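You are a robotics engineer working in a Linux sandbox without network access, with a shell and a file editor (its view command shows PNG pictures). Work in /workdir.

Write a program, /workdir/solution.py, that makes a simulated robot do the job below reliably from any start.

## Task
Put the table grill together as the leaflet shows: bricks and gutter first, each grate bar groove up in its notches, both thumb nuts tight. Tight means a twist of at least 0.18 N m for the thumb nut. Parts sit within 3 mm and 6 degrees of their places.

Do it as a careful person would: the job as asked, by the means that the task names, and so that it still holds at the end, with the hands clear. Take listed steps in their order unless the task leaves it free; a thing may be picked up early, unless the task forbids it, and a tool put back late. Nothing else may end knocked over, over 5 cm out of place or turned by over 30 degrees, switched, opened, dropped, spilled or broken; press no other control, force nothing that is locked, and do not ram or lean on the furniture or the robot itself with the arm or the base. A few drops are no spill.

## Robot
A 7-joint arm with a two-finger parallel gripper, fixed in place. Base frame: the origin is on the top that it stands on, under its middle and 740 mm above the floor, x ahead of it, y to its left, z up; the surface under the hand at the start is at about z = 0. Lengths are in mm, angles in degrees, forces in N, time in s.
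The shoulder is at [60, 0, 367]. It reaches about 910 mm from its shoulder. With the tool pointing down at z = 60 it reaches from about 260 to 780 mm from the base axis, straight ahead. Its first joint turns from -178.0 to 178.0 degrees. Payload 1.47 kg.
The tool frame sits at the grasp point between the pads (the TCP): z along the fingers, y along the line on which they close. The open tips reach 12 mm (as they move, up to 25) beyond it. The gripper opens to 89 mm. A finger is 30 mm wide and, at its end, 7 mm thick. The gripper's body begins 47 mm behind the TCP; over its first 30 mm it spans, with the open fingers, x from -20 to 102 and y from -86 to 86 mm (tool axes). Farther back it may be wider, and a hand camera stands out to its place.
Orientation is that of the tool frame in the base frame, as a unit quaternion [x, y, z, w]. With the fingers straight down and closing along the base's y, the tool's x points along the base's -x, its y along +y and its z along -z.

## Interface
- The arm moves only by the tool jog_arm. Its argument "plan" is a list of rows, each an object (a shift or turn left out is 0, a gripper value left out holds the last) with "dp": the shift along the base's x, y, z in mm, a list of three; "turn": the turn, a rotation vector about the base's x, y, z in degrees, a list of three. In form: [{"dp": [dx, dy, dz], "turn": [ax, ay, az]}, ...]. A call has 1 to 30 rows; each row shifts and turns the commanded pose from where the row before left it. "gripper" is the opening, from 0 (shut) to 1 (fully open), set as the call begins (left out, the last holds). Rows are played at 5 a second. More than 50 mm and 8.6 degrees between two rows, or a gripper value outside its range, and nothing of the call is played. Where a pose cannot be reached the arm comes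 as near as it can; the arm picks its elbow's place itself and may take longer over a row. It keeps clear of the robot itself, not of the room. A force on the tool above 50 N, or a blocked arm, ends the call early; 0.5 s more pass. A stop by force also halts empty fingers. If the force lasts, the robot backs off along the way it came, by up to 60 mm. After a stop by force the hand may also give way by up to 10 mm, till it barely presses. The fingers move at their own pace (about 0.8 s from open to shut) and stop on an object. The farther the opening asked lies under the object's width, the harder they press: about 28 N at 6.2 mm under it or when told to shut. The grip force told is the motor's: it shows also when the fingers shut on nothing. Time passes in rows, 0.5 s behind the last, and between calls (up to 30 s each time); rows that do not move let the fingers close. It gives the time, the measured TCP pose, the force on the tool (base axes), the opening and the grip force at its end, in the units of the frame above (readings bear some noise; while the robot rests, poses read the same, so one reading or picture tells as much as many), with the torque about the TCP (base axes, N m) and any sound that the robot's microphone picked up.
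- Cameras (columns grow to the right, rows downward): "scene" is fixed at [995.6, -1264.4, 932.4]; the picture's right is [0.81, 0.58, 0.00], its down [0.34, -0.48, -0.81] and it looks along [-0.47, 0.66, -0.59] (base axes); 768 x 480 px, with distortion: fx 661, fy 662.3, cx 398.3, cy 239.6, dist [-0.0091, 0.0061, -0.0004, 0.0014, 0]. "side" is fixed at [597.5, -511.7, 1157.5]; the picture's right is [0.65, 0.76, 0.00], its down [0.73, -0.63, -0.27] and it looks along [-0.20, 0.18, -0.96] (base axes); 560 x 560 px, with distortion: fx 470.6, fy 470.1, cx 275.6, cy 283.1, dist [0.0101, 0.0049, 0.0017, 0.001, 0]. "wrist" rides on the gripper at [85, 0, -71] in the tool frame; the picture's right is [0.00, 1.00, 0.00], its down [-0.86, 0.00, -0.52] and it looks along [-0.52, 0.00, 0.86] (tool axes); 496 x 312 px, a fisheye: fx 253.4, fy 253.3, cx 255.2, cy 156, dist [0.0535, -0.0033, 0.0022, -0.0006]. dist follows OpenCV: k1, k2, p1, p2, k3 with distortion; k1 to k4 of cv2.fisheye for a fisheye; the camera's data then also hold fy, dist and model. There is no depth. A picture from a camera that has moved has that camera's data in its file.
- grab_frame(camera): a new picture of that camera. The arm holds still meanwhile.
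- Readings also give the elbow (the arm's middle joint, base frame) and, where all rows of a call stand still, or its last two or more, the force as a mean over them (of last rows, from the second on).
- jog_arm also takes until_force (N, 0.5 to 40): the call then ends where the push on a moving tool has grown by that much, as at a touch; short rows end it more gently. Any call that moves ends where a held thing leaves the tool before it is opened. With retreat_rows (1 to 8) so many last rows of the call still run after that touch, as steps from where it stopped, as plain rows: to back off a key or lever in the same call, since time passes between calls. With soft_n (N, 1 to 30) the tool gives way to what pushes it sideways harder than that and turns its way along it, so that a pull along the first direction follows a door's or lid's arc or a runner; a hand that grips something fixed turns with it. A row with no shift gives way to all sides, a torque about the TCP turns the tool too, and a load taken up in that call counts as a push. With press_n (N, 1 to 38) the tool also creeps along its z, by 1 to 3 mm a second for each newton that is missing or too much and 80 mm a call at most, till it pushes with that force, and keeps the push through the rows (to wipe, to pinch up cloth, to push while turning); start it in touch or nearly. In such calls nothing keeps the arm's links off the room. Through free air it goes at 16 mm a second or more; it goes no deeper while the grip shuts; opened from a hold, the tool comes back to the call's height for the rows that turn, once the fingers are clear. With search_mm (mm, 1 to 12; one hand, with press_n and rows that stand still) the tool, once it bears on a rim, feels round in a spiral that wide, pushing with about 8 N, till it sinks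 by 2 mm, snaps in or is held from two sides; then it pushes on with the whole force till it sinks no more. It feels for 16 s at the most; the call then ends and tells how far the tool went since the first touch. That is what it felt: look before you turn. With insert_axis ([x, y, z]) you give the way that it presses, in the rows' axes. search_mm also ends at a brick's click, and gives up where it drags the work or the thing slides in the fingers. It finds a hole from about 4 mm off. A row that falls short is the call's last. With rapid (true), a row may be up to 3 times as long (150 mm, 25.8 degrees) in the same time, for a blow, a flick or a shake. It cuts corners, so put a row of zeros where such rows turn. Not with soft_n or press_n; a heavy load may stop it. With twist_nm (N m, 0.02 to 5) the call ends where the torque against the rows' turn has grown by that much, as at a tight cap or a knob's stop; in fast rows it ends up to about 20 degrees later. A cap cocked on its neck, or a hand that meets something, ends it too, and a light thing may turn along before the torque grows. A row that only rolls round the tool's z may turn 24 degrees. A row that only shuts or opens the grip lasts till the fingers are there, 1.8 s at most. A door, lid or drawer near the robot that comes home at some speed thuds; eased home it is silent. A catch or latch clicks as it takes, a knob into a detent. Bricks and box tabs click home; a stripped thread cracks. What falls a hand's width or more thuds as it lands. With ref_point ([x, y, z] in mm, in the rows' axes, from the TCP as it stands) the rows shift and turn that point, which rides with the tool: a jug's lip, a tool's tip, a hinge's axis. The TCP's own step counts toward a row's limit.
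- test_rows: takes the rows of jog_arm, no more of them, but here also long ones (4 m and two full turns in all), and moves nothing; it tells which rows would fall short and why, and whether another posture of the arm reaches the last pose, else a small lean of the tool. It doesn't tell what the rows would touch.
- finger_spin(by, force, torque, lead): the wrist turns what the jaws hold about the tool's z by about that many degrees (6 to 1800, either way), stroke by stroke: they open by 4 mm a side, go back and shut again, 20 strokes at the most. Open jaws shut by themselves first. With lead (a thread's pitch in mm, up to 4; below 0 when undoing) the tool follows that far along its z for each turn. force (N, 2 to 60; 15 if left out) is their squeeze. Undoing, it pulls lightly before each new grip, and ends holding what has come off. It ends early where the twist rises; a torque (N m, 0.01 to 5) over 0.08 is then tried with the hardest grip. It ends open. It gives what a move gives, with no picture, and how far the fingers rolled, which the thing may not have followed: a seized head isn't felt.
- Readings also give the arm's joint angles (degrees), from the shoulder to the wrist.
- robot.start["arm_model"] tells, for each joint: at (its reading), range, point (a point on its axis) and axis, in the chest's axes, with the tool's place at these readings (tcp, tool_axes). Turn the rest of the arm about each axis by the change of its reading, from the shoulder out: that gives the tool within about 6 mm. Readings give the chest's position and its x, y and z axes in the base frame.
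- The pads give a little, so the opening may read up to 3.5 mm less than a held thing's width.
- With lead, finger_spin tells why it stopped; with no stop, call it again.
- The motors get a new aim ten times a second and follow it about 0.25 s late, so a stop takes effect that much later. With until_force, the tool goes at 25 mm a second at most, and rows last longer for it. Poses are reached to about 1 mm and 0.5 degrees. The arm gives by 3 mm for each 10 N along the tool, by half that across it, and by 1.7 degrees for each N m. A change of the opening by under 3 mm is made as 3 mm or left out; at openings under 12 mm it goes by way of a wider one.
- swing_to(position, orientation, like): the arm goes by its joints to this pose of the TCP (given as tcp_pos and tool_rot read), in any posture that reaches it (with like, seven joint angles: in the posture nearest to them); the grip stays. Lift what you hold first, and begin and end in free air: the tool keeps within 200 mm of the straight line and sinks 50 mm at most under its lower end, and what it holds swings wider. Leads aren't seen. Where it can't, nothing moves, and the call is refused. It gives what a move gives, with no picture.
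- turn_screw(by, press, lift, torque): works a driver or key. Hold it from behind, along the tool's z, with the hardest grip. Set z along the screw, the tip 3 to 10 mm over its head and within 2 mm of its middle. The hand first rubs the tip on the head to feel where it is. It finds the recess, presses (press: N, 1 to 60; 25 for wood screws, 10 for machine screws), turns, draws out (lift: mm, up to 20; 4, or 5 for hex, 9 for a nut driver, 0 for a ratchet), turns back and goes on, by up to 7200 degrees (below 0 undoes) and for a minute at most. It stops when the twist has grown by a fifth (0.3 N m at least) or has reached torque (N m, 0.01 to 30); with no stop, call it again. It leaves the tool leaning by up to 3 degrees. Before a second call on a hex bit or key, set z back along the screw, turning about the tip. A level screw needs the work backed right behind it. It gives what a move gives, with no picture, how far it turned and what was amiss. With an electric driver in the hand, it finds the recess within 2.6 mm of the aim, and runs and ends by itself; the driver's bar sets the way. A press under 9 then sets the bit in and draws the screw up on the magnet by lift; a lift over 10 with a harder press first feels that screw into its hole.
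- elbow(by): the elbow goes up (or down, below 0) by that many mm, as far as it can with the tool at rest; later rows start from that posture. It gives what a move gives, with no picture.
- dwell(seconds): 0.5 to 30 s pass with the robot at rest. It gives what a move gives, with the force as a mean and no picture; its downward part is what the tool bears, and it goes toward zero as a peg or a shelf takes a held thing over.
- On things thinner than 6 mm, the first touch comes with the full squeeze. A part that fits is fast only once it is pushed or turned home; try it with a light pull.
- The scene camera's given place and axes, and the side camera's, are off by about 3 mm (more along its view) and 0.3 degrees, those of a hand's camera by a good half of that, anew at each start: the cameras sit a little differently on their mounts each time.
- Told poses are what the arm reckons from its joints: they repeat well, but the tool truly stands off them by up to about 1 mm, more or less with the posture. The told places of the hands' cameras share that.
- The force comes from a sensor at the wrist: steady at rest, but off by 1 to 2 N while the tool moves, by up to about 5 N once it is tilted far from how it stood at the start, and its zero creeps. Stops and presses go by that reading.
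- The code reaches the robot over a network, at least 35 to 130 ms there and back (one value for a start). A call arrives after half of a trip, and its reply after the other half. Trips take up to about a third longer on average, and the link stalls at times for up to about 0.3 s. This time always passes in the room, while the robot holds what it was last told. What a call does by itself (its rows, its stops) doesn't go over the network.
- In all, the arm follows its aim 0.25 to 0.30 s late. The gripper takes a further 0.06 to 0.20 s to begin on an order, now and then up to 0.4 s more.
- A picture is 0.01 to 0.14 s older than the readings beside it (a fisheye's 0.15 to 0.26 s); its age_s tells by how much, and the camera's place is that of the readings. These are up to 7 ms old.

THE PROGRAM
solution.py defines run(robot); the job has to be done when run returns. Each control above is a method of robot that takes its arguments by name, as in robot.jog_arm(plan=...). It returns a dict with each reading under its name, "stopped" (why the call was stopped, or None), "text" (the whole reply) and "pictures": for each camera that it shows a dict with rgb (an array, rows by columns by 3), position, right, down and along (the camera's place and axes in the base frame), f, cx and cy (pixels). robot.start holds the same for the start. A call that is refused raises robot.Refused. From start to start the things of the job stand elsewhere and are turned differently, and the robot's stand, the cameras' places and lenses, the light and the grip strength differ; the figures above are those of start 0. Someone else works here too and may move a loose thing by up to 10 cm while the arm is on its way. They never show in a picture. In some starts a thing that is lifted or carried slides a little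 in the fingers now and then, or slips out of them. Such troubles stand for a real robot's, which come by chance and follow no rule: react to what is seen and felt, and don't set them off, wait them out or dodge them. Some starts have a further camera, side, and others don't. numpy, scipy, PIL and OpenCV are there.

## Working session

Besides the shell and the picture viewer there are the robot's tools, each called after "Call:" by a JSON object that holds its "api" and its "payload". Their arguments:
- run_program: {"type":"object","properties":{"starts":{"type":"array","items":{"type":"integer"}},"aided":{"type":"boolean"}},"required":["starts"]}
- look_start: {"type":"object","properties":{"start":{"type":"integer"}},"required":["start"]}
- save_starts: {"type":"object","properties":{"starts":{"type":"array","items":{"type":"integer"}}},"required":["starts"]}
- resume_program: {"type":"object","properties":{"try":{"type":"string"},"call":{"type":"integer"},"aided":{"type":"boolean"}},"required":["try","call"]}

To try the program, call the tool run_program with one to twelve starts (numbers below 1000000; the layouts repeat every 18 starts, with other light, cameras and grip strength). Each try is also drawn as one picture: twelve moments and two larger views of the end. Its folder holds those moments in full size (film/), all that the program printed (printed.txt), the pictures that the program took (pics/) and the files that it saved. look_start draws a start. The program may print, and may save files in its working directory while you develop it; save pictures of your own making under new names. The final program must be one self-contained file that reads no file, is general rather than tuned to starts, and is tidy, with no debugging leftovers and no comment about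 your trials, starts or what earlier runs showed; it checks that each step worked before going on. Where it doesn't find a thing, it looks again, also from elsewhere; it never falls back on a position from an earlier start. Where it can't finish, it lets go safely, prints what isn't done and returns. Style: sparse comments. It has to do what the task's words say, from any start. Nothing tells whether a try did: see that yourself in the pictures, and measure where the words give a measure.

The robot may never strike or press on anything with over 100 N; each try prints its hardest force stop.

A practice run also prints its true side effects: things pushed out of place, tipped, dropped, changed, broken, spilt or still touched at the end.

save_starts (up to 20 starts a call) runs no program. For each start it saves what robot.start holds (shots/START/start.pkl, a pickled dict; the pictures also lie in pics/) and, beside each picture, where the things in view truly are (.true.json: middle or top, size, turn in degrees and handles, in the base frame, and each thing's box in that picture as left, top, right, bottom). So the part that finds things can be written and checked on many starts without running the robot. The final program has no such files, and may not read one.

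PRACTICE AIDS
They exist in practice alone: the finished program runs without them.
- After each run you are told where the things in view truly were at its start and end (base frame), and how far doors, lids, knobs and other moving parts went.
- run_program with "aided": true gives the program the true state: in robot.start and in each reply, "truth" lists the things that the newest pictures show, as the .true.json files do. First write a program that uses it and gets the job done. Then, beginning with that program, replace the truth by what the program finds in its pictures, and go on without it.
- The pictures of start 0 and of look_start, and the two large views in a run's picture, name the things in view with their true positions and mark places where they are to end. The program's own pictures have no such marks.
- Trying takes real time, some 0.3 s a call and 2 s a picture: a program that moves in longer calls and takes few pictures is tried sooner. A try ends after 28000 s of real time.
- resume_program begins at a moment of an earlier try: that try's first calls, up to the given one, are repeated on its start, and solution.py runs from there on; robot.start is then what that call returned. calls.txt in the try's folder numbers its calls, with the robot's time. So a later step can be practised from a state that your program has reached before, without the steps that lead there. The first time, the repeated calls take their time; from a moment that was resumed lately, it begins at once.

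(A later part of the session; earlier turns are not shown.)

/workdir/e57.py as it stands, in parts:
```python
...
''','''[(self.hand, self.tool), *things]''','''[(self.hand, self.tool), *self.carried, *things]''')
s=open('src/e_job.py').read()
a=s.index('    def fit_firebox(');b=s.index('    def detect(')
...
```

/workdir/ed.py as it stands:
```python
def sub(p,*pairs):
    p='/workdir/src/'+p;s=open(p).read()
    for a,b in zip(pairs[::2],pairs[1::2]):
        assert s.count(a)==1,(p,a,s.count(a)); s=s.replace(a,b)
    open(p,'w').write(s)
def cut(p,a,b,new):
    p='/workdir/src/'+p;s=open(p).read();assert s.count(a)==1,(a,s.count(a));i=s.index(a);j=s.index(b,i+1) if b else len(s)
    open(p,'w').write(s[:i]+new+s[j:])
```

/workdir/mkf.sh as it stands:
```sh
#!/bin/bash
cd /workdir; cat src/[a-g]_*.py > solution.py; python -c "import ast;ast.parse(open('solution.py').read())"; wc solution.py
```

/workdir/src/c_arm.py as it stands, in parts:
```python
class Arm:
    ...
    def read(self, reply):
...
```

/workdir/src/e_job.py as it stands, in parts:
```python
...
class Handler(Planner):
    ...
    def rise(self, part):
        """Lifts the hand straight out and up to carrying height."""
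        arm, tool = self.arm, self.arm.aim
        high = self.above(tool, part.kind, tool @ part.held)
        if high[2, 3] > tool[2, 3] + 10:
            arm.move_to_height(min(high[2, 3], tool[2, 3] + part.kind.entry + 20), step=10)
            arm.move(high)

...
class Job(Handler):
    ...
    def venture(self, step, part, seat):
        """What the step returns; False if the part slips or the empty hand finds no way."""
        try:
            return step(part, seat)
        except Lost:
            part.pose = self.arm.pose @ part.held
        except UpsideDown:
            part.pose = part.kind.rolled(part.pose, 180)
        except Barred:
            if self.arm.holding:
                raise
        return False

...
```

View /workdir/v/a.png

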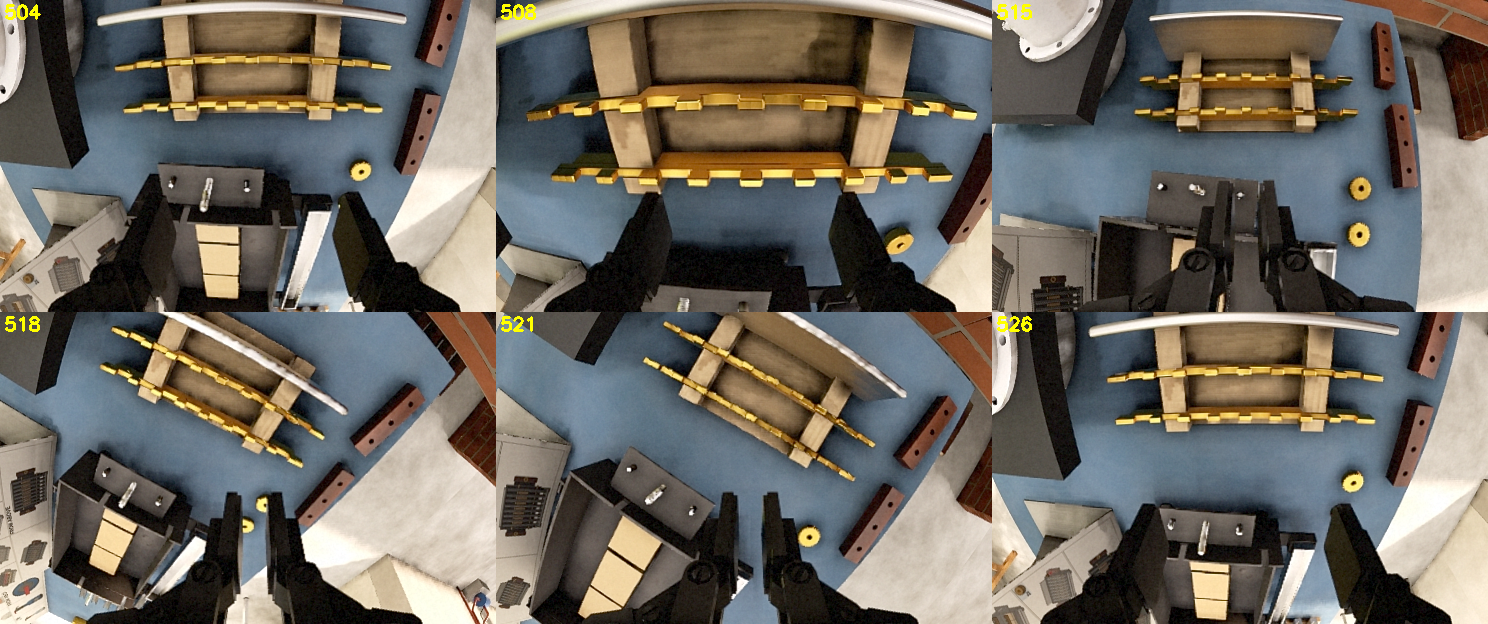

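```bash
cd /workdir; cat > lowsw.py <<'E'
import glob,re
for d in sorted(glob.glob('runs/0[3-5]*_start*')):
    try: L=open(d+'/log.txt').read().split('\n')
    except FileNotFoundError: continue
    prev=None;ctx=''
    for l in L:
        if l and not l.startswith(' '): ctx=l[:40]
        m=re.match(r'    #(\d+) t=\S+ (\w+) .*? p=\[([^\]]*)\]',l)
        if m:
            p=[float(x) for x in m[3].split(',')]
            if m[2]=='swing_to' and prev and prev[2]<160: print(d[5:],m[1],[round(x) for x in prev],'->',[round(x) for x in p],ctx)
            prev=p
E
python lowsw.py | tail -70
```

```text
034_start46 1492 [552, -218, 34] -> [515, -204, 231] SETTLED False False
034_start47 99 [458, -532, 61] -> [347, -596, 204] FELL 97 firebrick from [ 457. -531.   25
038_start48 274 [441, -477, 45] -> [491, -319, 218] SETTLED False False
038_start51 466 [346, 62, 59] -> [347, -8, 99] REFUSED 465 swing_to [319. -82. 195.] [ 
038_start51 467 [347, -8, 99] -> [328, -53, 128] REFUSED 465 swing_to [319. -82. 195.] [ 
038_start51 468 [328, -53, 128] -> [316, -73, 159] REFUSED 465 swing_to [319. -82. 195.] [ 
038_start51 470 [316, -73, 159] -> [309, 8, 204] REFUSED 469 swing_to [319. -82. 195.] [ 
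038_start52 293 [454, -344, 157] -> [526, -478, 198] FELL 291 fat gutter from [ 442. -343.  1
039_start55 616 [479, -331, 56] -> [578, -320, 218] SETTLED False False
039_start55 735 [474, -419, 58] -> [356, -373, 204] SETTLED False False
039_start55 783 [472, -343, 56] -> [357, -397, 204] SETTLED False False
039_start58 510 [378, -609, 154] -> [276, -533, 205] FELL 508 grate bar from [ 378. -610.  11
039_start59 1184 [222, -628, 148] -> [340, -579, 205] FELL 1182 grate bar from [ 222. -628.  1
039_start59 1642 [273, -474, 134] -> [474, -135, 184] DONE thumb nut GAVEUP 1637 Trouble: a th
042_start10 64 [308, -371, 92] -> [423, -428, 204] FELL 62 firebrick from [ 308. -371.   55
042_start10 280 [357, -216, 143] -> [493, -197, 192] SETTLED False False
042_start12 218 [394, -230, 108] -> [324, -326, 204] SETTLED False False
042_start8 401 [308, -322, 130] -> [237, -247, 224] SETTLED False False
042_start9 333 [405, -164, 81] -> [318, -64, 220] SETTLED False False
042_start9 492 [423, -166, 72] -> [305, -230, 194] SETTLED False False
045_start60 293 [452, -622, 77] -> [335, -576, 204] FELL 291 grate bar from [ 452. -629.   4
045_start60 383 [343, -630, 153] -> [227, -575, 204] FELL 381 grate bar from [ 343. -629.  11
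045_start60 519 [295, 22, 131] -> [340, -15, 236] FELL 517 wind shield from [295.  23.  37
045_start60 592 [475, 66, 59] -> [450, 50, 110] REFUSED 591 swing_to [346.  43. 191.] [ 
045_start60 593 [450, 50, 110] -> [420, 40, 152] REFUSED 591 swing_to [346.  43. 191.] [ 
045_start60 594 [420, 40, 152] -> [385, 37, 181] REFUSED 591 swing_to [346.  43. 191.] [ 
045_start61 527 [338, -637, 70] -> [223, -579, 204] FELL 525 grate bar from [ 339. -637.   3
045_start63 499 [504, -122, 65] -> [385, -74, 204] FELL 497 handle from [ 504. -122.   31.]
045_start68 98 [260, -212, 92] -> [220, -255, 234] FELL 96 firebrick from [ 260. -211.   55
045_start68 1424 [300, 29, 140] -> [336, -48, 223] FELL 1422 wind shield from [271.  32.  4
046_start71 60 [462, -384, 146] -> [387, -487, 204] FELL 58 firebrick from [ 462. -384.  108
046_start74 108 [271, 95, 58] -> [312, -23, 194] FELL 106 fat gutter from [269. 106.  24.
046_start74 292 [479, -634, 71] -> [367, -582, 204] FELL 290 grate bar from [ 478. -646.   3
046_start74 358 [407, -636, 70] -> [295, -578, 205] FELL 356 grate bar from [ 406. -642.   3
046_start74 470 [261, -632, 70] -> [150, -569, 204] FELL 468 grate bar from [ 261. -632.   3
046_start74 587 [440, 76, 158] -> [323, 28, 217] FELL 585 handle from [440.  83. 127.]
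046_start76 1354 [488, -218, 53] -> [416, -112, 205] FELL 1352 thumb nut from [ 487. -218.   
046_start77 262 [475, -639, 71] -> [363, -582, 205] FELL 260 grate bar from [ 474. -645.   3
046_start78 572 [509, -110, 58] -> [423, -55, 219] FELL 570 handle from [ 509. -109.   24.]
046_start79 776 [464, -51, 76] -> [350, -61, 204] SETTLED False False
047_start76 1354 [487, -218, 54] -> [415, -112, 204] FELL 1352 thumb nut from [ 487. -218.   
047_start76 1387 [498, -271, 108] -> [616, -300, 205] SETTLED False False
048_start89 98 [248, -232, 92] -> [214, -279, 233] FELL 96 firebrick from [ 248. -231.   55
048_start89 147 [433, -348, 61] -> [307, -367, 204] FELL 145 firebrick from [ 433. -348.   2
048_start89 214 [293, -68, 76] -> [336, -27, 232] FELL 212 notched rail from [293. -68.  3
048_start89 329 [328, -621, 70] -> [208, -578, 205] FELL 327 grate bar from [ 328. -621.   3
048_start89 373 [291, -624, 160] -> [171, -580, 204] FELL 371 grate bar from [ 292. -624.  12
053_start90 43 [303, -300, 143] -> [229, -229, 225] FELL 41 firebrick from [ 303. -300.  107
053_start90 148 [206, -370, 143] -> [314, -437, 204] FELL 146 firebrick from [ 206. -370.  10
053_start90 250 [220, -219, 144] -> [142, -285, 225] FELL 248 firebrick from [ 220. -219.  10
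053_start92 40 [275, -316, 145] -> [205, -240, 225] FELL 38 firebrick from [ 274. -315.  108
053_start92 116 [275, -393, 144] -> [370, -479, 204] FELL 114 firebrick from [ 275. -393.  10
053_start92 213 [286, -234, 144] -> [172, -291, 204] FELL 211 firebrick from [ 286. -234.  10
053_start94 40 [342, -297, 144] -> [235, -227, 204] FELL 38 firebrick from [ 342. -297.  107
053_start94 116 [261, -380, 145] -> [384, -417, 205] FELL 114 firebrick from [ 261. -381.  10
053_start94 239 [239, -222, 145] -> [342, -145, 204] FELL 237 firebrick from [ 239. -222.  10
053_start95 77 [340, -310, 145] -> [444, -384, 204] FELL 75 firebrick from [ 339. -310.  108
053_start95 153 [233, -392, 145] -> [346, -452, 203] FELL 151 firebrick from [ 233. -392.  10
053_start95 390 [252, -230, 144] -> [217, -363, 224] FELL 388 firebrick from [ 252. -229.  10
055_start105 135 [233, -423, 120] -> [348, -482, 204] FELL 133 firebrick from [ 234. -424.   7
055_start105 278 [301, -67, 79] -> [426, -11, 218] FELL 276 notched rail from [301. -67.  4
055_start113 518 [474, -134, 149] -> [400, -63, 227] FELL 516 thumb nut from [ 474. -135.  11
056_start114 36 [462, -482, 61] -> [508, -362, 205] FELL 34 firebrick from [ 462. -482.   23
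056_start114 57 [459, -480, 152] -> [504, -361, 205] FELL 55 firebrick from [ 460. -481.  114
056_start121 110 [272, 105, 58] -> [341, -32, 195] FELL 108 fat gutter from [273. 117.  24.
056_start121 1262 [469, 76, 152] -> [347, 42, 198] FELL 1260 handle from [469.  83. 120.]
056_start121 1282 [481, 78, 58] -> [347, 58, 195] FELL 1280 handle from [481.  79.  24.]
056_start122 156 [272, -14, 75] -> [321, -132, 205] FELL 154 notched rail from [272. -14.  3
056_start124 141 [329, -68, 68] -> [396, 9, 218] FELL 139 notched rail from [329. -67.  3
056_start124 308 [365, -620, 70] -> [250, -564, 205] FELL 306 grate bar from [ 365. -620.   3
```

```bash
cd /workdir; cat > e58.py <<'E'
from ed import *
sub('e_job.py','''            part.pose = self.arm.pose @ part.held
        except UpsideDown:''','''            part.pose = self.arm.pose @ part.held
            self.rise(part)
        except UpsideDown:''')
E
PYTHONPATH=. python e58.py; ./mkf.sh; rm -f v/a.png; cat > ends.py <<'E'
import cv2,glob,sys,numpy as np
ims=[]
for d in sorted(glob.glob(f'runs/{sys.argv[1]}_start*')):
    F=sorted(glob.glob(d+'/pics/*_wrist.png'),key=lambda f:int(f.split('/')[-1].split('_')[0]))
    a=cv2.imread(sorted(glob.glob(d+'/film/*.png'))[-1]);a=cv2.resize(a,(768,480))[60:420,130:640]
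    a=(255*(a/255)**0.75).astype('u1');cv2.putText(a,d[5:],(4,18),0,0.6,(0,255,255),2);ims.append(a)
while len(ims)%4: ims.append(0*ims[0])
cv2.imwrite('v/a.png',np.vstack([np.hstack(ims[i:i+4]) for i in range(0,len(ims),4)]))
E
python ends.py 057
```

```text
  1934  12595 100030 solution.py
```

View /workdir/v/a.png

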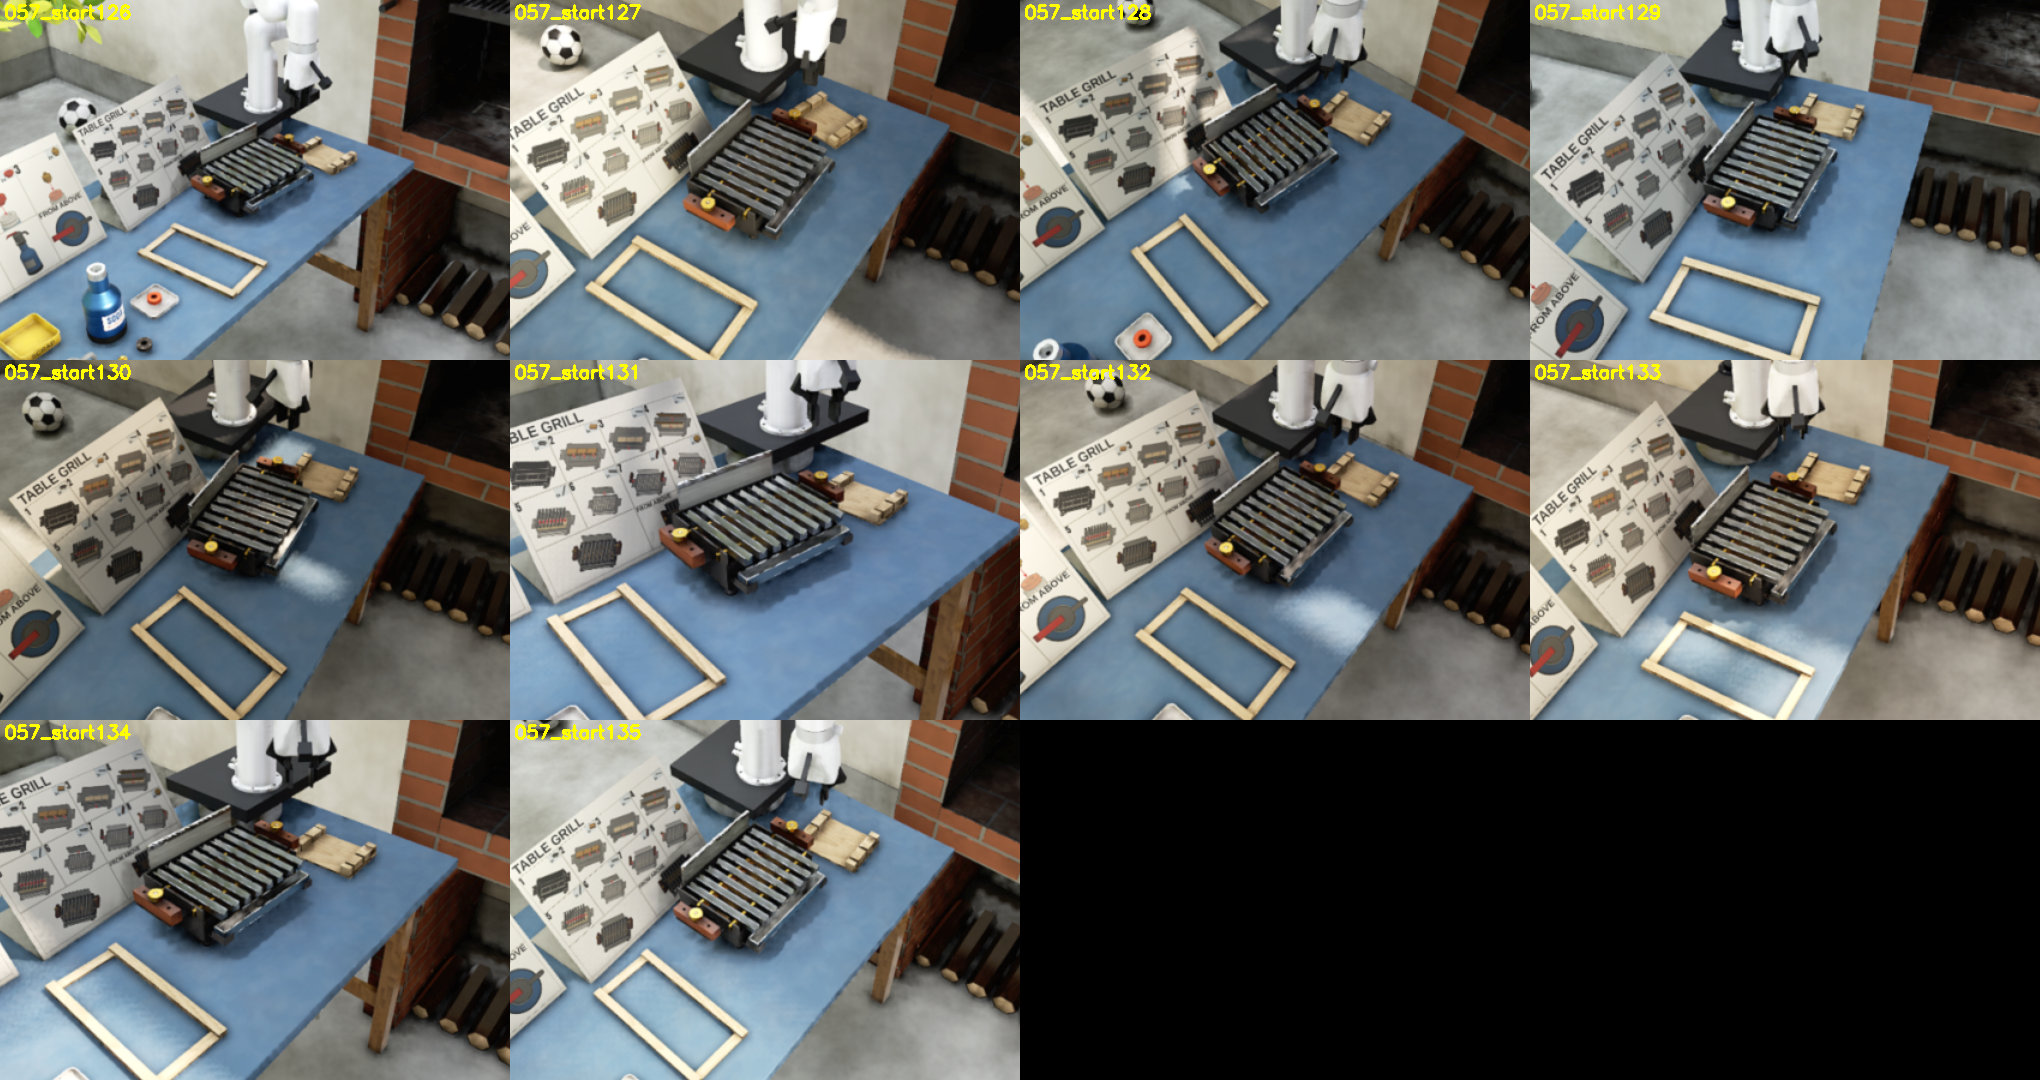

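View /workdir/runs/057_start135/film.png

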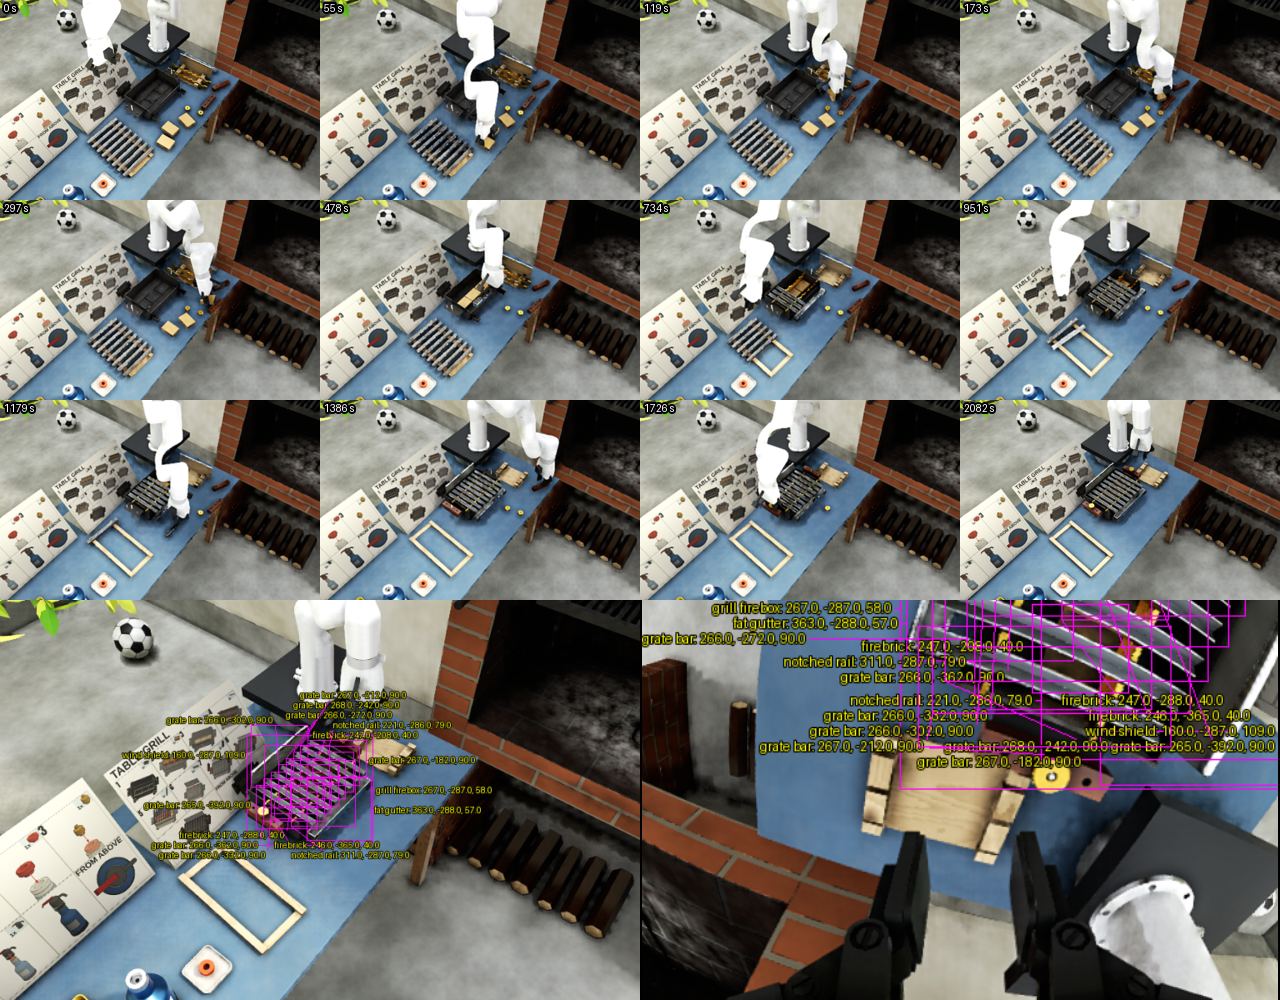

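Call:
{"api": "run_program", "payload": {"starts": [136,137,138,139,140,141,142,143,144,145,146,147]}}

```text
start 136: the program ran to its end; ended at 1234 s after 568 calls; force stops 0; side effects: none; picture: runs/058_start136/film.png
truly, at the start (base frame, mm): grill firebox middle [330.0, -292.0, 58.0], turned 89.0 degrees; firebrick middle [514.0, -478.0, 11.0], turned -158.0 degrees; firebrick middle [511.0, -387.0, 11.0], turned 172.0 degrees; firebrick middle [524.0, -301.0, 11.0], turned -169.0 degrees; fat gutter middle [349.0, 110.0, 11.0], turned 177.0 degrees; notched rail middle [303.0, -59.0, 20.0], turned 175.0 degrees; notched rail middle [307.0, -14.0, 20.0], turned 175.0 degrees; wind shield middle [311.0, 31.0, 50.0], turned 175.0 degrees; grate bar middle [446.0, -637.0, 18.0], turned 174.0 degrees; grate bar middle [410.0, -633.0, 18.0], turned 174.0 degrees; grate bar middle [374.0, -630.0, 18.0], turned 174.0 degrees; grate bar middle [339.0, -626.0, 18.0], turned 174.0 degrees; grate bar middle [303.0, -622.0, 18.0], turned 174.0 degrees; grate bar middle [267.0, -619.0, 18.0], turned 174.0 degrees; grate bar middle [231.0, -615.0, 18.0], turned 174.0 degrees; grate bar middle [195.0, -612.0, 18.0], turned 174.0 degrees
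truly, at the end (base frame, mm): grill firebox middle [330.0, -292.0, 58.0], turned 89.0 degrees; firebrick middle [310.0, -292.0, 40.0], turned -91.0 degrees; firebrick middle [308.0, -371.0, 40.0], turned -91.0 degrees; firebrick middle [311.0, -212.0, 40.0], turned 89.0 degrees; fat gutter middle [425.0, -293.0, 57.0], turned 89.0 degrees; notched rail middle [375.0, -293.0, 79.0], turned 89.0 degrees; notched rail middle [285.0, -291.0, 79.0], turned 89.0 degrees; wind shield middle [223.0, -290.0, 109.0], turned 89.0 degrees; grate bar middle [329.0, -397.0, 90.0], turned 89.0 degrees; grate bar middle [329.0, -368.0, 90.0], turned 89.0 degrees; grate bar middle [330.0, -337.0, 90.0], turned 89.0 degrees; grate bar middle [330.0, -307.0, 90.0], turned 89.0 degrees; grate bar middle [331.0, -277.0, 90.0], turned 89.0 degrees; grate bar middle [331.0, -247.0, 90.0], turned -91.0 degrees; grate bar middle [331.0, -218.0, 90.0], turned -91.0 degrees; grate bar middle [331.0, -187.0, 90.0], turned -91.0 degrees
The grill is put together.

start 137: the program ran to its end; ended at 1406 s after 667 calls; force stops 0; side effects: none; picture: runs/058_start137/film.png
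truly, at the start (base frame, mm): grill firebox middle [248.0, -364.0, 58.0], turned 87.0 degrees; firebrick middle [455.0, -505.0, 11.0], turned -178.0 degrees; firebrick middle [432.0, -425.0, 11.0], turned -171.0 degrees; firebrick middle [470.0, -341.0, 11.0], turned 175.0 degrees; fat gutter middle [346.0, 50.0, 11.0], turned 175.0 degrees; notched rail middle [271.0, -118.0, 20.0], turned -174.0 degrees; notched rail middle [267.0, -74.0, 20.0], turned -174.0 degrees; wind shield middle [262.0, -28.0, 50.0], turned -174.0 degrees; grate bar middle [407.0, -667.0, 18.0], turned -180.0 degrees; grate bar middle [371.0, -667.0, 18.0], turned -180.0 degrees; grate bar middle [335.0, -668.0, 18.0], turned -180.0 degrees; grate bar middle [299.0, -668.0, 18.0], turned -180.0 degrees; grate bar middle [263.0, -668.0, 18.0], turned -180.0 degrees; grate bar middle [227.0, -668.0, 18.0], turned -180.0 degrees; grate bar middle [191.0, -669.0, 18.0], turned -180.0 degrees; grate bar middle [155.0, -669.0, 18.0], turned -180.0 degrees
truly, at the end (base frame, mm): grill firebox middle [247.0, -364.0, 58.0], turned 87.0 degrees; firebrick middle [228.0, -364.0, 40.0], turned 87.0 degrees; firebrick middle [223.0, -441.0, 40.0], turned -93.0 degrees; firebrick middle [231.0, -285.0, 40.0], turned 86.0 degrees; fat gutter middle [344.0, -369.0, 57.0], turned 87.0 degrees; notched rail middle [292.0, -366.0, 79.0], turned 87.0 degrees; notched rail middle [202.0, -361.0, 79.0], turned 87.0 degrees; wind shield middle [140.0, -357.0, 109.0], turned 87.0 degrees; grate bar middle [241.0, -468.0, 90.0], turned 86.0 degrees; grate bar middle [243.0, -438.0, 90.0], turned 86.0 degrees; grate bar middle [244.0, -408.0, 90.0], turned 87.0 degrees; grate bar middle [245.0, -378.0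, 90.0], turned 86.0 degrees; grate bar middle [248.0, -349.0, 90.0], turned 87.0 degrees; grate bar middle [250.0, -318.0, 90.0], turned -94.0 degrees; grate bar middle [252.0, -289.0, 90.0], turned -94.0 degrees; grate bar middle [254.0, -259.0, 90.0], turned -93.0 degrees
The grill is put together.

start 138: the program ran to its end; ended at 1248 s after 540 calls; force stops 0; side effects: none; picture: runs/058_start138/film.png
truly, at the start (base frame, mm): grill firebox middle [267.0, -361.0, 58.0], turned 101.0 degrees; firebrick middle [468.0, -519.0, 11.0], turned 177.0 degrees; firebrick middle [474.0, -428.0, 11.0], turned -179.0 degrees; firebrick middle [469.0, -335.0, 11.0], turned -172.0 degrees; fat gutter middle [243.0, 25.0, 11.0], turned 179.0 degrees; notched rail middle [309.0, -122.0, 20.0], turned 174.0 degrees; notched rail middle [314.0, -77.0, 20.0], turned 174.0 degrees; wind shield middle [319.0, -32.0, 50.0], turned 174.0 degrees; grate bar middle [399.0, -674.0, 18.0], turned -175.0 degrees; grate bar middle [364.0, -677.0, 18.0], turned -175.0 degrees; grate bar middle [328.0, -680.0, 18.0], turned -175.0 degrees; grate bar middle [292.0, -683.0, 18.0], turned -175.0 degrees; grate bar middle [256.0, -686.0, 18.0], turned -175.0 degrees; grate bar middle [220.0, -689.0, 18.0], turned -175.0 degrees; grate bar middle [184.0, -692.0, 18.0], turned -175.0 degrees; grate bar middle [148.0, -695.0, 18.0], turned -175.0 degrees
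truly, at the end (base frame, mm): grill firebox middle [267.0, -361.0, 58.0], turned 101.0 degrees; firebrick middle [247.0, -366.0, 40.0], turned 101.0 degrees; firebrick middle [261.0, -442.0, 40.0], turned -79.0 degrees; firebrick middle [232.0, -288.0, 40.0], turned 101.0 degrees; fat gutter middle [362.0, -344.0, 57.0], turned 101.0 degrees; notched rail middle [311.0, -353.0, 79.0], turned 101.0 degrees; notched rail middle [223.0, -370.0, 79.0], turned 101.0 degrees; wind shield middle [162.0, -381.0, 109.0], turned 101.0 degrees; grate bar middle [287.0, -465.0, 90.0], turned 101.0 degrees; grate bar middle [281.0, -435.0, 90.0], turned 101.0 degrees; grate bar middle [275.0, -406.0, 90.0], turned 101.0 degrees; grate bar middle [269.0, -377.0, 90.0], turned 101.0 degrees; grate bar middle [264.0, -347.0, 90.0], turned 101.0 degrees; grate bar middle [259.0, -317.0, 90.0], turned 101.0 degrees; grate bar middle [252.0, -288.0, 90.0], turned -79.0 degrees; grate bar middle [248.0, -259.0, 90.0], turned -79.0 degrees
The grill is put together.

start 139: the program ran to its end; ended at 1167 s after 501 calls; force stops 0; side effects: none; picture: runs/058_start139/film.png
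truly, at the start (base frame, mm): grill firebox middle [274.0, -320.0, 58.0], turned 89.0 degrees; firebrick middle [462.0, -479.0, 11.0], turned -173.0 degrees; firebrick middle [486.0, -388.0, 11.0], turned 174.0 degrees; firebrick middle [470.0, -287.0, 11.0], turned -169.0 degrees; fat gutter middle [274.0, 118.0, 11.0], turned 178.0 degrees; notched rail middle [320.0, -79.0, 20.0], turned 171.0 degrees; notched rail middle [327.0, -34.0, 20.0], turned 171.0 degrees; wind shield middle [334.0, 11.0, 50.0], turned 171.0 degrees; grate bar middle [496.0, -637.0, 18.0], turned -179.0 degrees; grate bar middle [460.0, -638.0, 18.0], turned -179.0 degrees; grate bar middle [424.0, -639.0, 18.0], turned -179.0 degrees; grate bar middle [388.0, -640.0, 18.0], turned -179.0 degrees; grate bar middle [352.0, -641.0, 18.0], turned -179.0 degrees; grate bar middle [316.0, -642.0, 18.0], turned -179.0 degrees; grate bar middle [280.0, -643.0, 18.0], turned -179.0 degrees; grate bar middle [244.0, -644.0, 18.0], turned -179.0 degrees
truly, at the end (base frame, mm): grill firebox middle [274.0, -320.0, 58.0], turned 89.0 degrees; firebrick middle [253.0, -320.0, 40.0], turned -91.0 degrees; firebrick middle [252.0, -398.0, 40.0], turned -91.0 degrees; firebrick middle [256.0, -241.0, 40.0], turned 89.0 degrees; fat gutter middle [370.0, -322.0, 57.0], turned -91.0 degrees; notched rail middle [318.0, -321.0, 79.0], turned 89.0 degrees; notched rail middle [229.0, -319.0, 79.0], turned 89.0 degrees; wind shield middle [165.0, -318.0, 109.0], turned 89.0 degrees; grate bar middle [271.0, -425.0, 90.0], turned 88.0 degrees; grate bar middle [272.0, -396.0, 90.0], turned 89.0 degrees; grate bar middle [273.0, -365.0, 90.0], turned 88.0 degrees; grate bar middle [273.0, -335.0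, 90.0], turned 88.0 degrees; grate bar middle [274.0, -305.0, 90.0], turned 89.0 degrees; grate bar middle [274.0, -275.0, 90.0], turned -91.0 degrees; grate bar middle [276.0, -245.0, 90.0], turned -92.0 degrees; grate bar middle [276.0, -215.0, 90.0], turned -92.0 degrees
The grill is put together.

start 140: the program ran to its end; ended at 1548 s after 719 calls; force stops 1, the hardest at 50 N; side effects: none; picture: runs/058_start140/film.png
truly, at the start (base frame, mm): grill firebox middle [278.0, -290.0, 58.0], turned 88.0 degrees; firebrick middle [492.0, -469.0, 11.0], turned 177.0 degrees; firebrick middle [483.0, -368.0, 11.0], turned -177.0 degrees; firebrick middle [461.0, -290.0, 11.0], turned -175.0 degrees; fat gutter middle [281.0, 89.0, 11.0], turned -179.0 degrees; notched rail middle [267.0, -59.0, 20.0], turned 177.0 degrees; notched rail middle [269.0, -14.0, 20.0], turned 177.0 degrees; wind shield middle [271.0, 32.0, 50.0], turned 177.0 degrees; grate bar middle [397.0, -586.0, 18.0], turned -176.0 degrees; grate bar middle [361.0, -588.0, 18.0], turned -176.0 degrees; grate bar middle [325.0, -591.0, 18.0], turned -176.0 degrees; grate bar middle [289.0, -593.0, 18.0], turned -176.0 degrees; grate bar middle [253.0, -596.0, 18.0], turned -176.0 degrees; grate bar middle [217.0, -598.0, 18.0], turned -176.0 degrees; grate bar middle [181.0, -601.0, 18.0], turned -176.0 degrees; grate bar middle [145.0, -603.0, 18.0], turned -176.0 degrees
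truly, at the end (base frame, mm): grill firebox middle [278.0, -290.0, 58.0], turned 88.0 degrees; firebrick middle [258.0, -289.0, 40.0], turned 89.0 degrees; firebrick middle [256.0, -368.0, 40.0], turned -92.0 degrees; firebrick middle [260.0, -212.0, 40.0], turned 88.0 degrees; fat gutter middle [373.0, -293.0, 57.0], turned 88.0 degrees; notched rail middle [323.0, -292.0, 79.0], turned 88.0 degrees; notched rail middle [233.0, -289.0, 79.0], turned 89.0 degrees; wind shield middle [171.0, -288.0, 109.0], turned 89.0 degrees; grate bar middle [274.0, -395.0, 90.0], turned 88.0 degrees; grate bar middle [275.0, -365.0, 90.0], turned 88.0 degrees; grate bar middle [277.0, -335.0, 90.0], turned -92.0 degrees; grate bar middle [278.0, -305.0, 90.0], turned -92.0 degrees; grate bar middle [278.0, -275.0, 90.0], turned -92.0 degrees; grate bar middle [280.0, -245.0, 90.0], turned -92.0 degrees; grate bar middle [280.0, -215.0, 90.0], turned -92.0 degrees; grate bar middle [281.0, -186.0, 90.0], turned -92.0 degrees
The grill is put together.

start 141: the program ran to its end; ended at 1175 s after 525 calls; force stops 0; side effects: none; picture: runs/058_start141/film.png
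truly, at the start (base frame, mm): grill firebox middle [255.0, -345.0, 58.0], turned 89.0 degrees; firebrick middle [458.0, -508.0, 11.0], turned 178.0 degrees; firebrick middle [491.0, -425.0, 11.0], turned -172.0 degrees; firebrick middle [436.0, -343.0, 11.0], turned 166.0 degrees; fat gutter middle [345.0, 49.0, 11.0], turned -178.0 degrees; notched rail middle [303.0, -113.0, 20.0], turned -177.0 degrees; notched rail middle [300.0, -68.0, 20.0], turned -177.0 degrees; wind shield middle [298.0, -22.0, 50.0], turned -177.0 degrees; grate bar middle [428.0, -695.0, 18.0], turned 169.0 degrees; grate bar middle [392.0, -688.0, 18.0], turned 169.0 degrees; grate bar middle [357.0, -681.0, 18.0], turned 169.0 degrees; grate bar middle [322.0, -674.0, 18.0], turned 169.0 degrees; grate bar middle [286.0, -667.0, 18.0], turned 169.0 degrees; grate bar middle [251.0, -661.0, 18.0], turned 169.0 degrees; grate bar middle [216.0, -654.0, 18.0], turned 169.0 degrees; grate bar middle [180.0, -647.0, 18.0], turned 169.0 degrees
truly, at the end (base frame, mm): grill firebox middle [255.0, -345.0, 58.0], turned 89.0 degrees; firebrick middle [235.0, -345.0, 40.0], turned 89.0 degrees; firebrick middle [232.0, -423.0, 40.0], turned -91.0 degrees; firebrick middle [236.0, -267.0, 40.0], turned 89.0 degrees; fat gutter middle [351.0, -348.0, 57.0], turned 89.0 degrees; notched rail middle [300.0, -347.0, 79.0], turned 89.0 degrees; notched rail middle [210.0, -345.0, 79.0], turned 89.0 degrees; wind shield middle [147.0, -343.0, 109.0], turned 89.0 degrees; grate bar middle [252.0, -450.0, 90.0], turned 89.0 degrees; grate bar middle [253.0, -420.0, 90.0], turned 89.0 degrees; grate bar middle [254.0, -391.0, 90.0], turned 89.0 degrees; grate bar middle [254.0, -361.0, 90.0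], turned 89.0 degrees; grate bar middle [254.0, -331.0, 90.0], turned 89.0 degrees; grate bar middle [255.0, -301.0, 90.0], turned 89.0 degrees; grate bar middle [257.0, -272.0, 90.0], turned -91.0 degrees; grate bar middle [257.0, -241.0, 90.0], turned -91.0 degrees
The grill is put together.

start 142: the program ran to its end; ended at 1271 s after 550 calls; force stops 0; side effects: none; picture: runs/058_start142/film.png
truly, at the start (base frame, mm): grill firebox middle [258.0, -308.0, 58.0], turned 85.0 degrees; firebrick middle [479.0, -471.0, 11.0], turned 175.0 degrees; firebrick middle [464.0, -384.0, 11.0], turned 160.0 degrees; firebrick middle [486.0, -290.0, 11.0], turned 178.0 degrees; fat gutter middle [274.0, 100.0, 11.0], turned -172.0 degrees; notched rail middle [329.0, -67.0, 20.0], turned 179.0 degrees; notched rail middle [330.0, -22.0, 20.0], turned 179.0 degrees; wind shield middle [330.0, 23.0, 50.0], turned 179.0 degrees; grate bar middle [402.0, -619.0, 18.0], turned -180.0 degrees; grate bar middle [366.0, -619.0, 18.0], turned -180.0 degrees; grate bar middle [330.0, -620.0, 18.0], turned -180.0 degrees; grate bar middle [294.0, -620.0, 18.0], turned -180.0 degrees; grate bar middle [258.0, -620.0, 18.0], turned -180.0 degrees; grate bar middle [222.0, -620.0, 18.0], turned -180.0 degrees; grate bar middle [186.0, -621.0, 18.0], turned -180.0 degrees; grate bar middle [150.0, -621.0, 18.0], turned -180.0 degrees
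truly, at the end (base frame, mm): grill firebox middle [258.0, -308.0, 58.0], turned 85.0 degrees; firebrick middle [238.0, -307.0, 40.0], turned 85.0 degrees; firebrick middle [232.0, -385.0, 40.0], turned -95.0 degrees; firebrick middle [245.0, -227.0, 40.0], turned 85.0 degrees; fat gutter middle [354.0, -316.0, 57.0], turned 85.0 degrees; notched rail middle [303.0, -311.0, 79.0], turned 85.0 degrees; notched rail middle [213.0, -304.0, 79.0], turned 85.0 degrees; wind shield middle [152.0, -299.0, 109.0], turned 85.0 degrees; grate bar middle [250.0, -412.0, 90.0], turned 85.0 degrees; grate bar middle [252.0, -383.0, 90.0], turned 85.0 degrees; grate bar middle [254.0, -353.0, 90.0], turned 85.0 degrees; grate bar middle [256.0, -323.0, 90.0], turned 85.0 degrees; grate bar middle [259.0, -293.0, 90.0], turned -95.0 degrees; grate bar middle [261.0, -263.0, 90.0], turned -95.0 degrees; grate bar middle [263.0, -233.0, 90.0], turned -95.0 degrees; grate bar middle [266.0, -203.0, 90.0], turned -95.0 degrees
The grill is put together.

start 143: the program ran to its end; ended at 1202 s after 554 calls; force stops 0; side effects: none; picture: runs/058_start143/film.png
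truly, at the start (base frame, mm): grill firebox middle [275.0, -308.0, 58.0], turned 95.0 degrees; firebrick middle [487.0, -475.0, 11.0], turned 173.0 degrees; firebrick middle [462.0, -384.0, 11.0], turned 170.0 degrees; firebrick middle [488.0, -284.0, 11.0], turned -173.0 degrees; fat gutter middle [303.0, 95.0, 11.0], turned 174.0 degrees; notched rail middle [293.0, -68.0, 20.0], turned -178.0 degrees; notched rail middle [291.0, -23.0, 20.0], turned -178.0 degrees; wind shield middle [290.0, 23.0, 50.0], turned -178.0 degrees; grate bar middle [398.0, -613.0, 18.0], turned -174.0 degrees; grate bar middle [362.0, -617.0, 18.0], turned -174.0 degrees; grate bar middle [326.0, -621.0, 18.0], turned -174.0 degrees; grate bar middle [290.0, -625.0, 18.0], turned -174.0 degrees; grate bar middle [255.0, -629.0, 18.0], turned -174.0 degrees; grate bar middle [219.0, -632.0, 18.0], turned -174.0 degrees; grate bar middle [183.0, -636.0, 18.0], turned -174.0 degrees; grate bar middle [147.0, -640.0, 18.0], turned -174.0 degrees
truly, at the end (base frame, mm): grill firebox middle [275.0, -308.0, 58.0], turned 95.0 degrees; firebrick middle [254.0, -310.0, 40.0], turned 95.0 degrees; firebrick middle [261.0, -388.0, 40.0], turned -85.0 degrees; firebrick middle [248.0, -231.0, 40.0], turned 95.0 degrees; fat gutter middle [369.0, -300.0, 57.0], turned 95.0 degrees; notched rail middle [319.0, -304.0, 79.0], turned 95.0 degrees; notched rail middle [230.0, -311.0, 79.0], turned 95.0 degrees; wind shield middle [167.0, -318.0, 109.0], turned 95.0 degrees; grate bar middle [284.0, -413.0, 90.0], turned 95.0 degrees; grate bar middle [281.0, -383.0, 90.0], turned 95.0 degrees; grate bar middle [279.0, -352.0, 90.0], turned 95.0 degrees; grate bar middle [276.0, -323.0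, 90.0], turned 95.0 degrees; grate bar middle [274.0, -293.0, 90.0], turned -85.0 degrees; grate bar middle [271.0, -263.0, 90.0], turned -85.0 degrees; grate bar middle [268.0, -233.0, 90.0], turned -85.0 degrees; grate bar middle [266.0, -203.0, 90.0], turned -85.0 degrees
The grill is put together.

start 144: the program ran to its end; ended at 1259 s after 562 calls; force stops 0; side effects: none; picture: runs/058_start144/film.png
truly, at the start (base frame, mm): grill firebox middle [273.0, -299.0, 58.0], turned 84.0 degrees; firebrick middle [456.0, -461.0, 11.0], turned -177.0 degrees; firebrick middle [488.0, -374.0, 11.0], turned 174.0 degrees; firebrick middle [483.0, -288.0, 11.0], turned -179.0 degrees; fat gutter middle [235.0, 107.0, 11.0], turned -178.0 degrees; notched rail middle [314.0, -58.0, 20.0], turned 176.0 degrees; notched rail middle [317.0, -14.0, 20.0], turned 176.0 degrees; wind shield middle [320.0, 32.0, 50.0], turned 176.0 degrees; grate bar middle [483.0, -607.0, 18.0], turned -175.0 degrees; grate bar middle [447.0, -610.0, 18.0], turned -175.0 degrees; grate bar middle [411.0, -613.0, 18.0], turned -175.0 degrees; grate bar middle [376.0, -616.0, 18.0], turned -175.0 degrees; grate bar middle [340.0, -620.0, 18.0], turned -175.0 degrees; grate bar middle [304.0, -623.0, 18.0], turned -175.0 degrees; grate bar middle [268.0, -626.0, 18.0], turned -175.0 degrees; grate bar middle [232.0, -630.0, 18.0], turned -175.0 degrees
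truly, at the end (base frame, mm): grill firebox middle [273.0, -299.0, 58.0], turned 84.0 degrees; firebrick middle [253.0, -297.0, 40.0], turned -96.0 degrees; firebrick middle [245.0, -375.0, 40.0], turned -96.0 degrees; firebrick middle [260.0, -218.0, 40.0], turned 84.0 degrees; fat gutter middle [369.0, -308.0, 57.0], turned 85.0 degrees; notched rail middle [318.0, -303.0, 79.0], turned 84.0 degrees; notched rail middle [228.0, -294.0, 79.0], turned 84.0 degrees; wind shield middle [167.0, -289.0, 109.0], turned 84.0 degrees; grate bar middle [262.0, -403.0, 90.0], turned 84.0 degrees; grate bar middle [266.0, -374.0, 90.0], turned 84.0 degrees; grate bar middle [269.0, -344.0, 90.0], turned 84.0 degrees; grate bar middle [271.0, -314.0, 90.0], turned 84.0 degrees; grate bar middle [274.0, -284.0, 90.0], turned -96.0 degrees; grate bar middle [276.0, -254.0, 90.0], turned -96.0 degrees; grate bar middle [279.0, -224.0, 90.0], turned -96.0 degrees; grate bar middle [282.0, -194.0, 90.0], turned -96.0 degrees
The grill is put together.

start 145: the program ran to its end; ended at 1177 s after 504 calls; force stops 0; side effects: none; picture: runs/058_start145/film.png
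truly, at the start (base frame, mm): grill firebox middle [288.0, -323.0, 58.0], turned 92.0 degrees; firebrick middle [485.0, -478.0, 11.0], turned -180.0 degrees; firebrick middle [466.0, -401.0, 11.0], turned -178.0 degrees; firebrick middle [488.0, -284.0, 11.0], turned -178.0 degrees; fat gutter middle [292.0, 111.0, 11.0], turned 177.0 degrees; notched rail middle [269.0, -69.0, 20.0], turned 168.0 degrees; notched rail middle [278.0, -25.0, 20.0], turned 168.0 degrees; wind shield middle [288.0, 20.0, 50.0], turned 168.0 degrees; grate bar middle [421.0, -635.0, 18.0], turned -177.0 degrees; grate bar middle [385.0, -637.0, 18.0], turned -177.0 degrees; grate bar middle [350.0, -639.0, 18.0], turned -177.0 degrees; grate bar middle [314.0, -641.0, 18.0], turned -177.0 degrees; grate bar middle [278.0, -643.0, 18.0], turned -177.0 degrees; grate bar middle [242.0, -645.0, 18.0], turned -177.0 degrees; grate bar middle [206.0, -646.0, 18.0], turned -177.0 degrees; grate bar middle [170.0, -648.0, 18.0], turned -177.0 degrees
truly, at the end (base frame, mm): grill firebox middle [288.0, -323.0, 58.0], turned 92.0 degrees; firebrick middle [267.0, -324.0, 40.0], turned 92.0 degrees; firebrick middle [270.0, -402.0, 40.0], turned -88.0 degrees; firebrick middle [265.0, -245.0, 40.0], turned 92.0 degrees; fat gutter middle [383.0, -320.0, 57.0], turned -88.0 degrees; notched rail middle [242.0, -324.0, 79.0], turned 92.0 degrees; notched rail middle [332.0, -321.0, 79.0], turned 92.0 degrees; wind shield middle [181.0, -326.0, 109.0], turned 92.0 degrees; grate bar middle [290.0, -428.0, 90.0], turned 92.0 degrees; grate bar middle [290.0, -398.0, 90.0], turned 92.0 degrees; grate bar middle [288.0, -368.0, 90.0], turned 92.0 degrees; grate bar middle [287.0, -338.0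, 90.0], turned 92.0 degrees; grate bar middle [287.0, -308.0, 90.0], turned -88.0 degrees; grate bar middle [286.0, -278.0, 90.0], turned -88.0 degrees; grate bar middle [285.0, -248.0, 90.0], turned -88.0 degrees; grate bar middle [285.0, -218.0, 90.0], turned -88.0 degrees
The grill is put together.

start 146: the program ran to its end; ended at 1609 s after 780 calls; force stops 0; side effects: none; picture: runs/058_start146/film.png
truly, at the start (base frame, mm): grill firebox middle [256.0, -311.0, 58.0], turned 85.0 degrees; firebrick middle [479.0, -464.0, 11.0], turned -171.0 degrees; firebrick middle [471.0, -371.0, 11.0], turned 169.0 degrees; firebrick middle [463.0, -285.0, 11.0], turned 168.0 degrees; fat gutter middle [268.0, 108.0, 11.0], turned -174.0 degrees; notched rail middle [302.0, -72.0, 20.0], turned -174.0 degrees; notched rail middle [297.0, -27.0, 20.0], turned -174.0 degrees; wind shield middle [292.0, 18.0, 50.0], turned -174.0 degrees; grate bar middle [476.0, -646.0, 18.0], turned 176.0 degrees; grate bar middle [440.0, -644.0, 18.0], turned 176.0 degrees; grate bar middle [405.0, -641.0, 18.0], turned 176.0 degrees; grate bar middle [369.0, -639.0, 18.0], turned 176.0 degrees; grate bar middle [333.0, -636.0, 18.0], turned 176.0 degrees; grate bar middle [297.0, -634.0, 18.0], turned 176.0 degrees; grate bar middle [261.0, -631.0, 18.0], turned 176.0 degrees; grate bar middle [225.0, -629.0, 18.0], turned 176.0 degrees
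truly, at the end (base frame, mm): grill firebox middle [256.0, -310.0, 58.0], turned 85.0 degrees; firebrick middle [235.0, -309.0, 40.0], turned 85.0 degrees; firebrick middle [227.0, -386.0, 40.0], turned -95.0 degrees; firebrick middle [243.0, -230.0, 40.0], turned 85.0 degrees; fat gutter middle [351.0, -320.0, 57.0], turned -96.0 degrees; notched rail middle [300.0, -314.0, 79.0], turned 85.0 degrees; notched rail middle [211.0, -306.0, 79.0], turned 84.0 degrees; wind shield middle [150.0, -300.0, 109.0], turned 85.0 degrees; grate bar middle [245.0, -415.0, 90.0], turned 84.0 degrees; grate bar middle [248.0, -385.0, 90.0], turned 84.0 degrees; grate bar middle [251.0, -355.0, 90.0], turned 84.0 degrees; grate bar middle [254.0, -326.0, 90.0], turned 84.0 degrees; grate bar middle [257.0, -296.0, 90.0], turned 84.0 degrees; grate bar middle [259.0, -265.0, 90.0], turned -96.0 degrees; grate bar middle [263.0, -236.0, 90.0], turned -96.0 degrees; grate bar middle [266.0, -206.0, 90.0], turned -96.0 degrees
The grill is put together.

start 147: the program ran to its end; ended at 1298 s after 575 calls; force stops 0; side effects: none; picture: runs/058_start147/film.png
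truly, at the start (base frame, mm): grill firebox middle [243.0, -357.0, 58.0], turned 86.0 degrees; firebrick middle [451.0, -509.0, 11.0], turned -177.0 degrees; firebrick middle [482.0, -419.0, 11.0], turned 179.0 degrees; firebrick middle [435.0, -347.0, 11.0], turned 180.0 degrees; fat gutter middle [255.0, 56.0, 11.0], turned -178.0 degrees; notched rail middle [287.0, -111.0, 20.0], turned 179.0 degrees; notched rail middle [288.0, -66.0, 20.0], turned 179.0 degrees; wind shield middle [289.0, -20.0, 50.0], turned 179.0 degrees; grate bar middle [422.0, -676.0, 18.0], turned -178.0 degrees; grate bar middle [386.0, -677.0, 18.0], turned -178.0 degrees; grate bar middle [350.0, -678.0, 18.0], turned -178.0 degrees; grate bar middle [314.0, -680.0, 18.0], turned -178.0 degrees; grate bar middle [278.0, -681.0, 18.0], turned -178.0 degrees; grate bar middle [242.0, -682.0, 18.0], turned -178.0 degrees; grate bar middle [206.0, -683.0, 18.0], turned -178.0 degrees; grate bar middle [170.0, -685.0, 18.0], turned -178.0 degrees
truly, at the end (base frame, mm): grill firebox middle [243.0, -357.0, 58.0], turned 86.0 degrees; firebrick middle [223.0, -355.0, 40.0], turned -94.0 degrees; firebrick middle [217.0, -434.0, 40.0], turned -94.0 degrees; firebrick middle [229.0, -277.0, 40.0], turned 86.0 degrees; fat gutter middle [339.0, -364.0, 57.0], turned 86.0 degrees; notched rail middle [288.0, -360.0, 79.0], turned 86.0 degrees; notched rail middle [198.0, -354.0, 79.0], turned 86.0 degrees; wind shield middle [135.0, -350.0, 109.0], turned 86.0 degrees; grate bar middle [236.0, -462.0, 90.0], turned 86.0 degrees; grate bar middle [238.0, -432.0, 90.0], turned 86.0 degrees; grate bar middle [240.0, -402.0, 90.0], turned 86.0 degrees; grate bar middle [243.0, -372.0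, 90.0], turned 86.0 degrees; grate bar middle [244.0, -343.0, 90.0], turned 86.0 degrees; grate bar middle [246.0, -313.0, 90.0], turned -94.0 degrees; grate bar middle [248.0, -283.0, 90.0], turned -94.0 degrees; grate bar middle [250.0, -253.0, 90.0], turned -94.0 degrees
The grill is put together.
```

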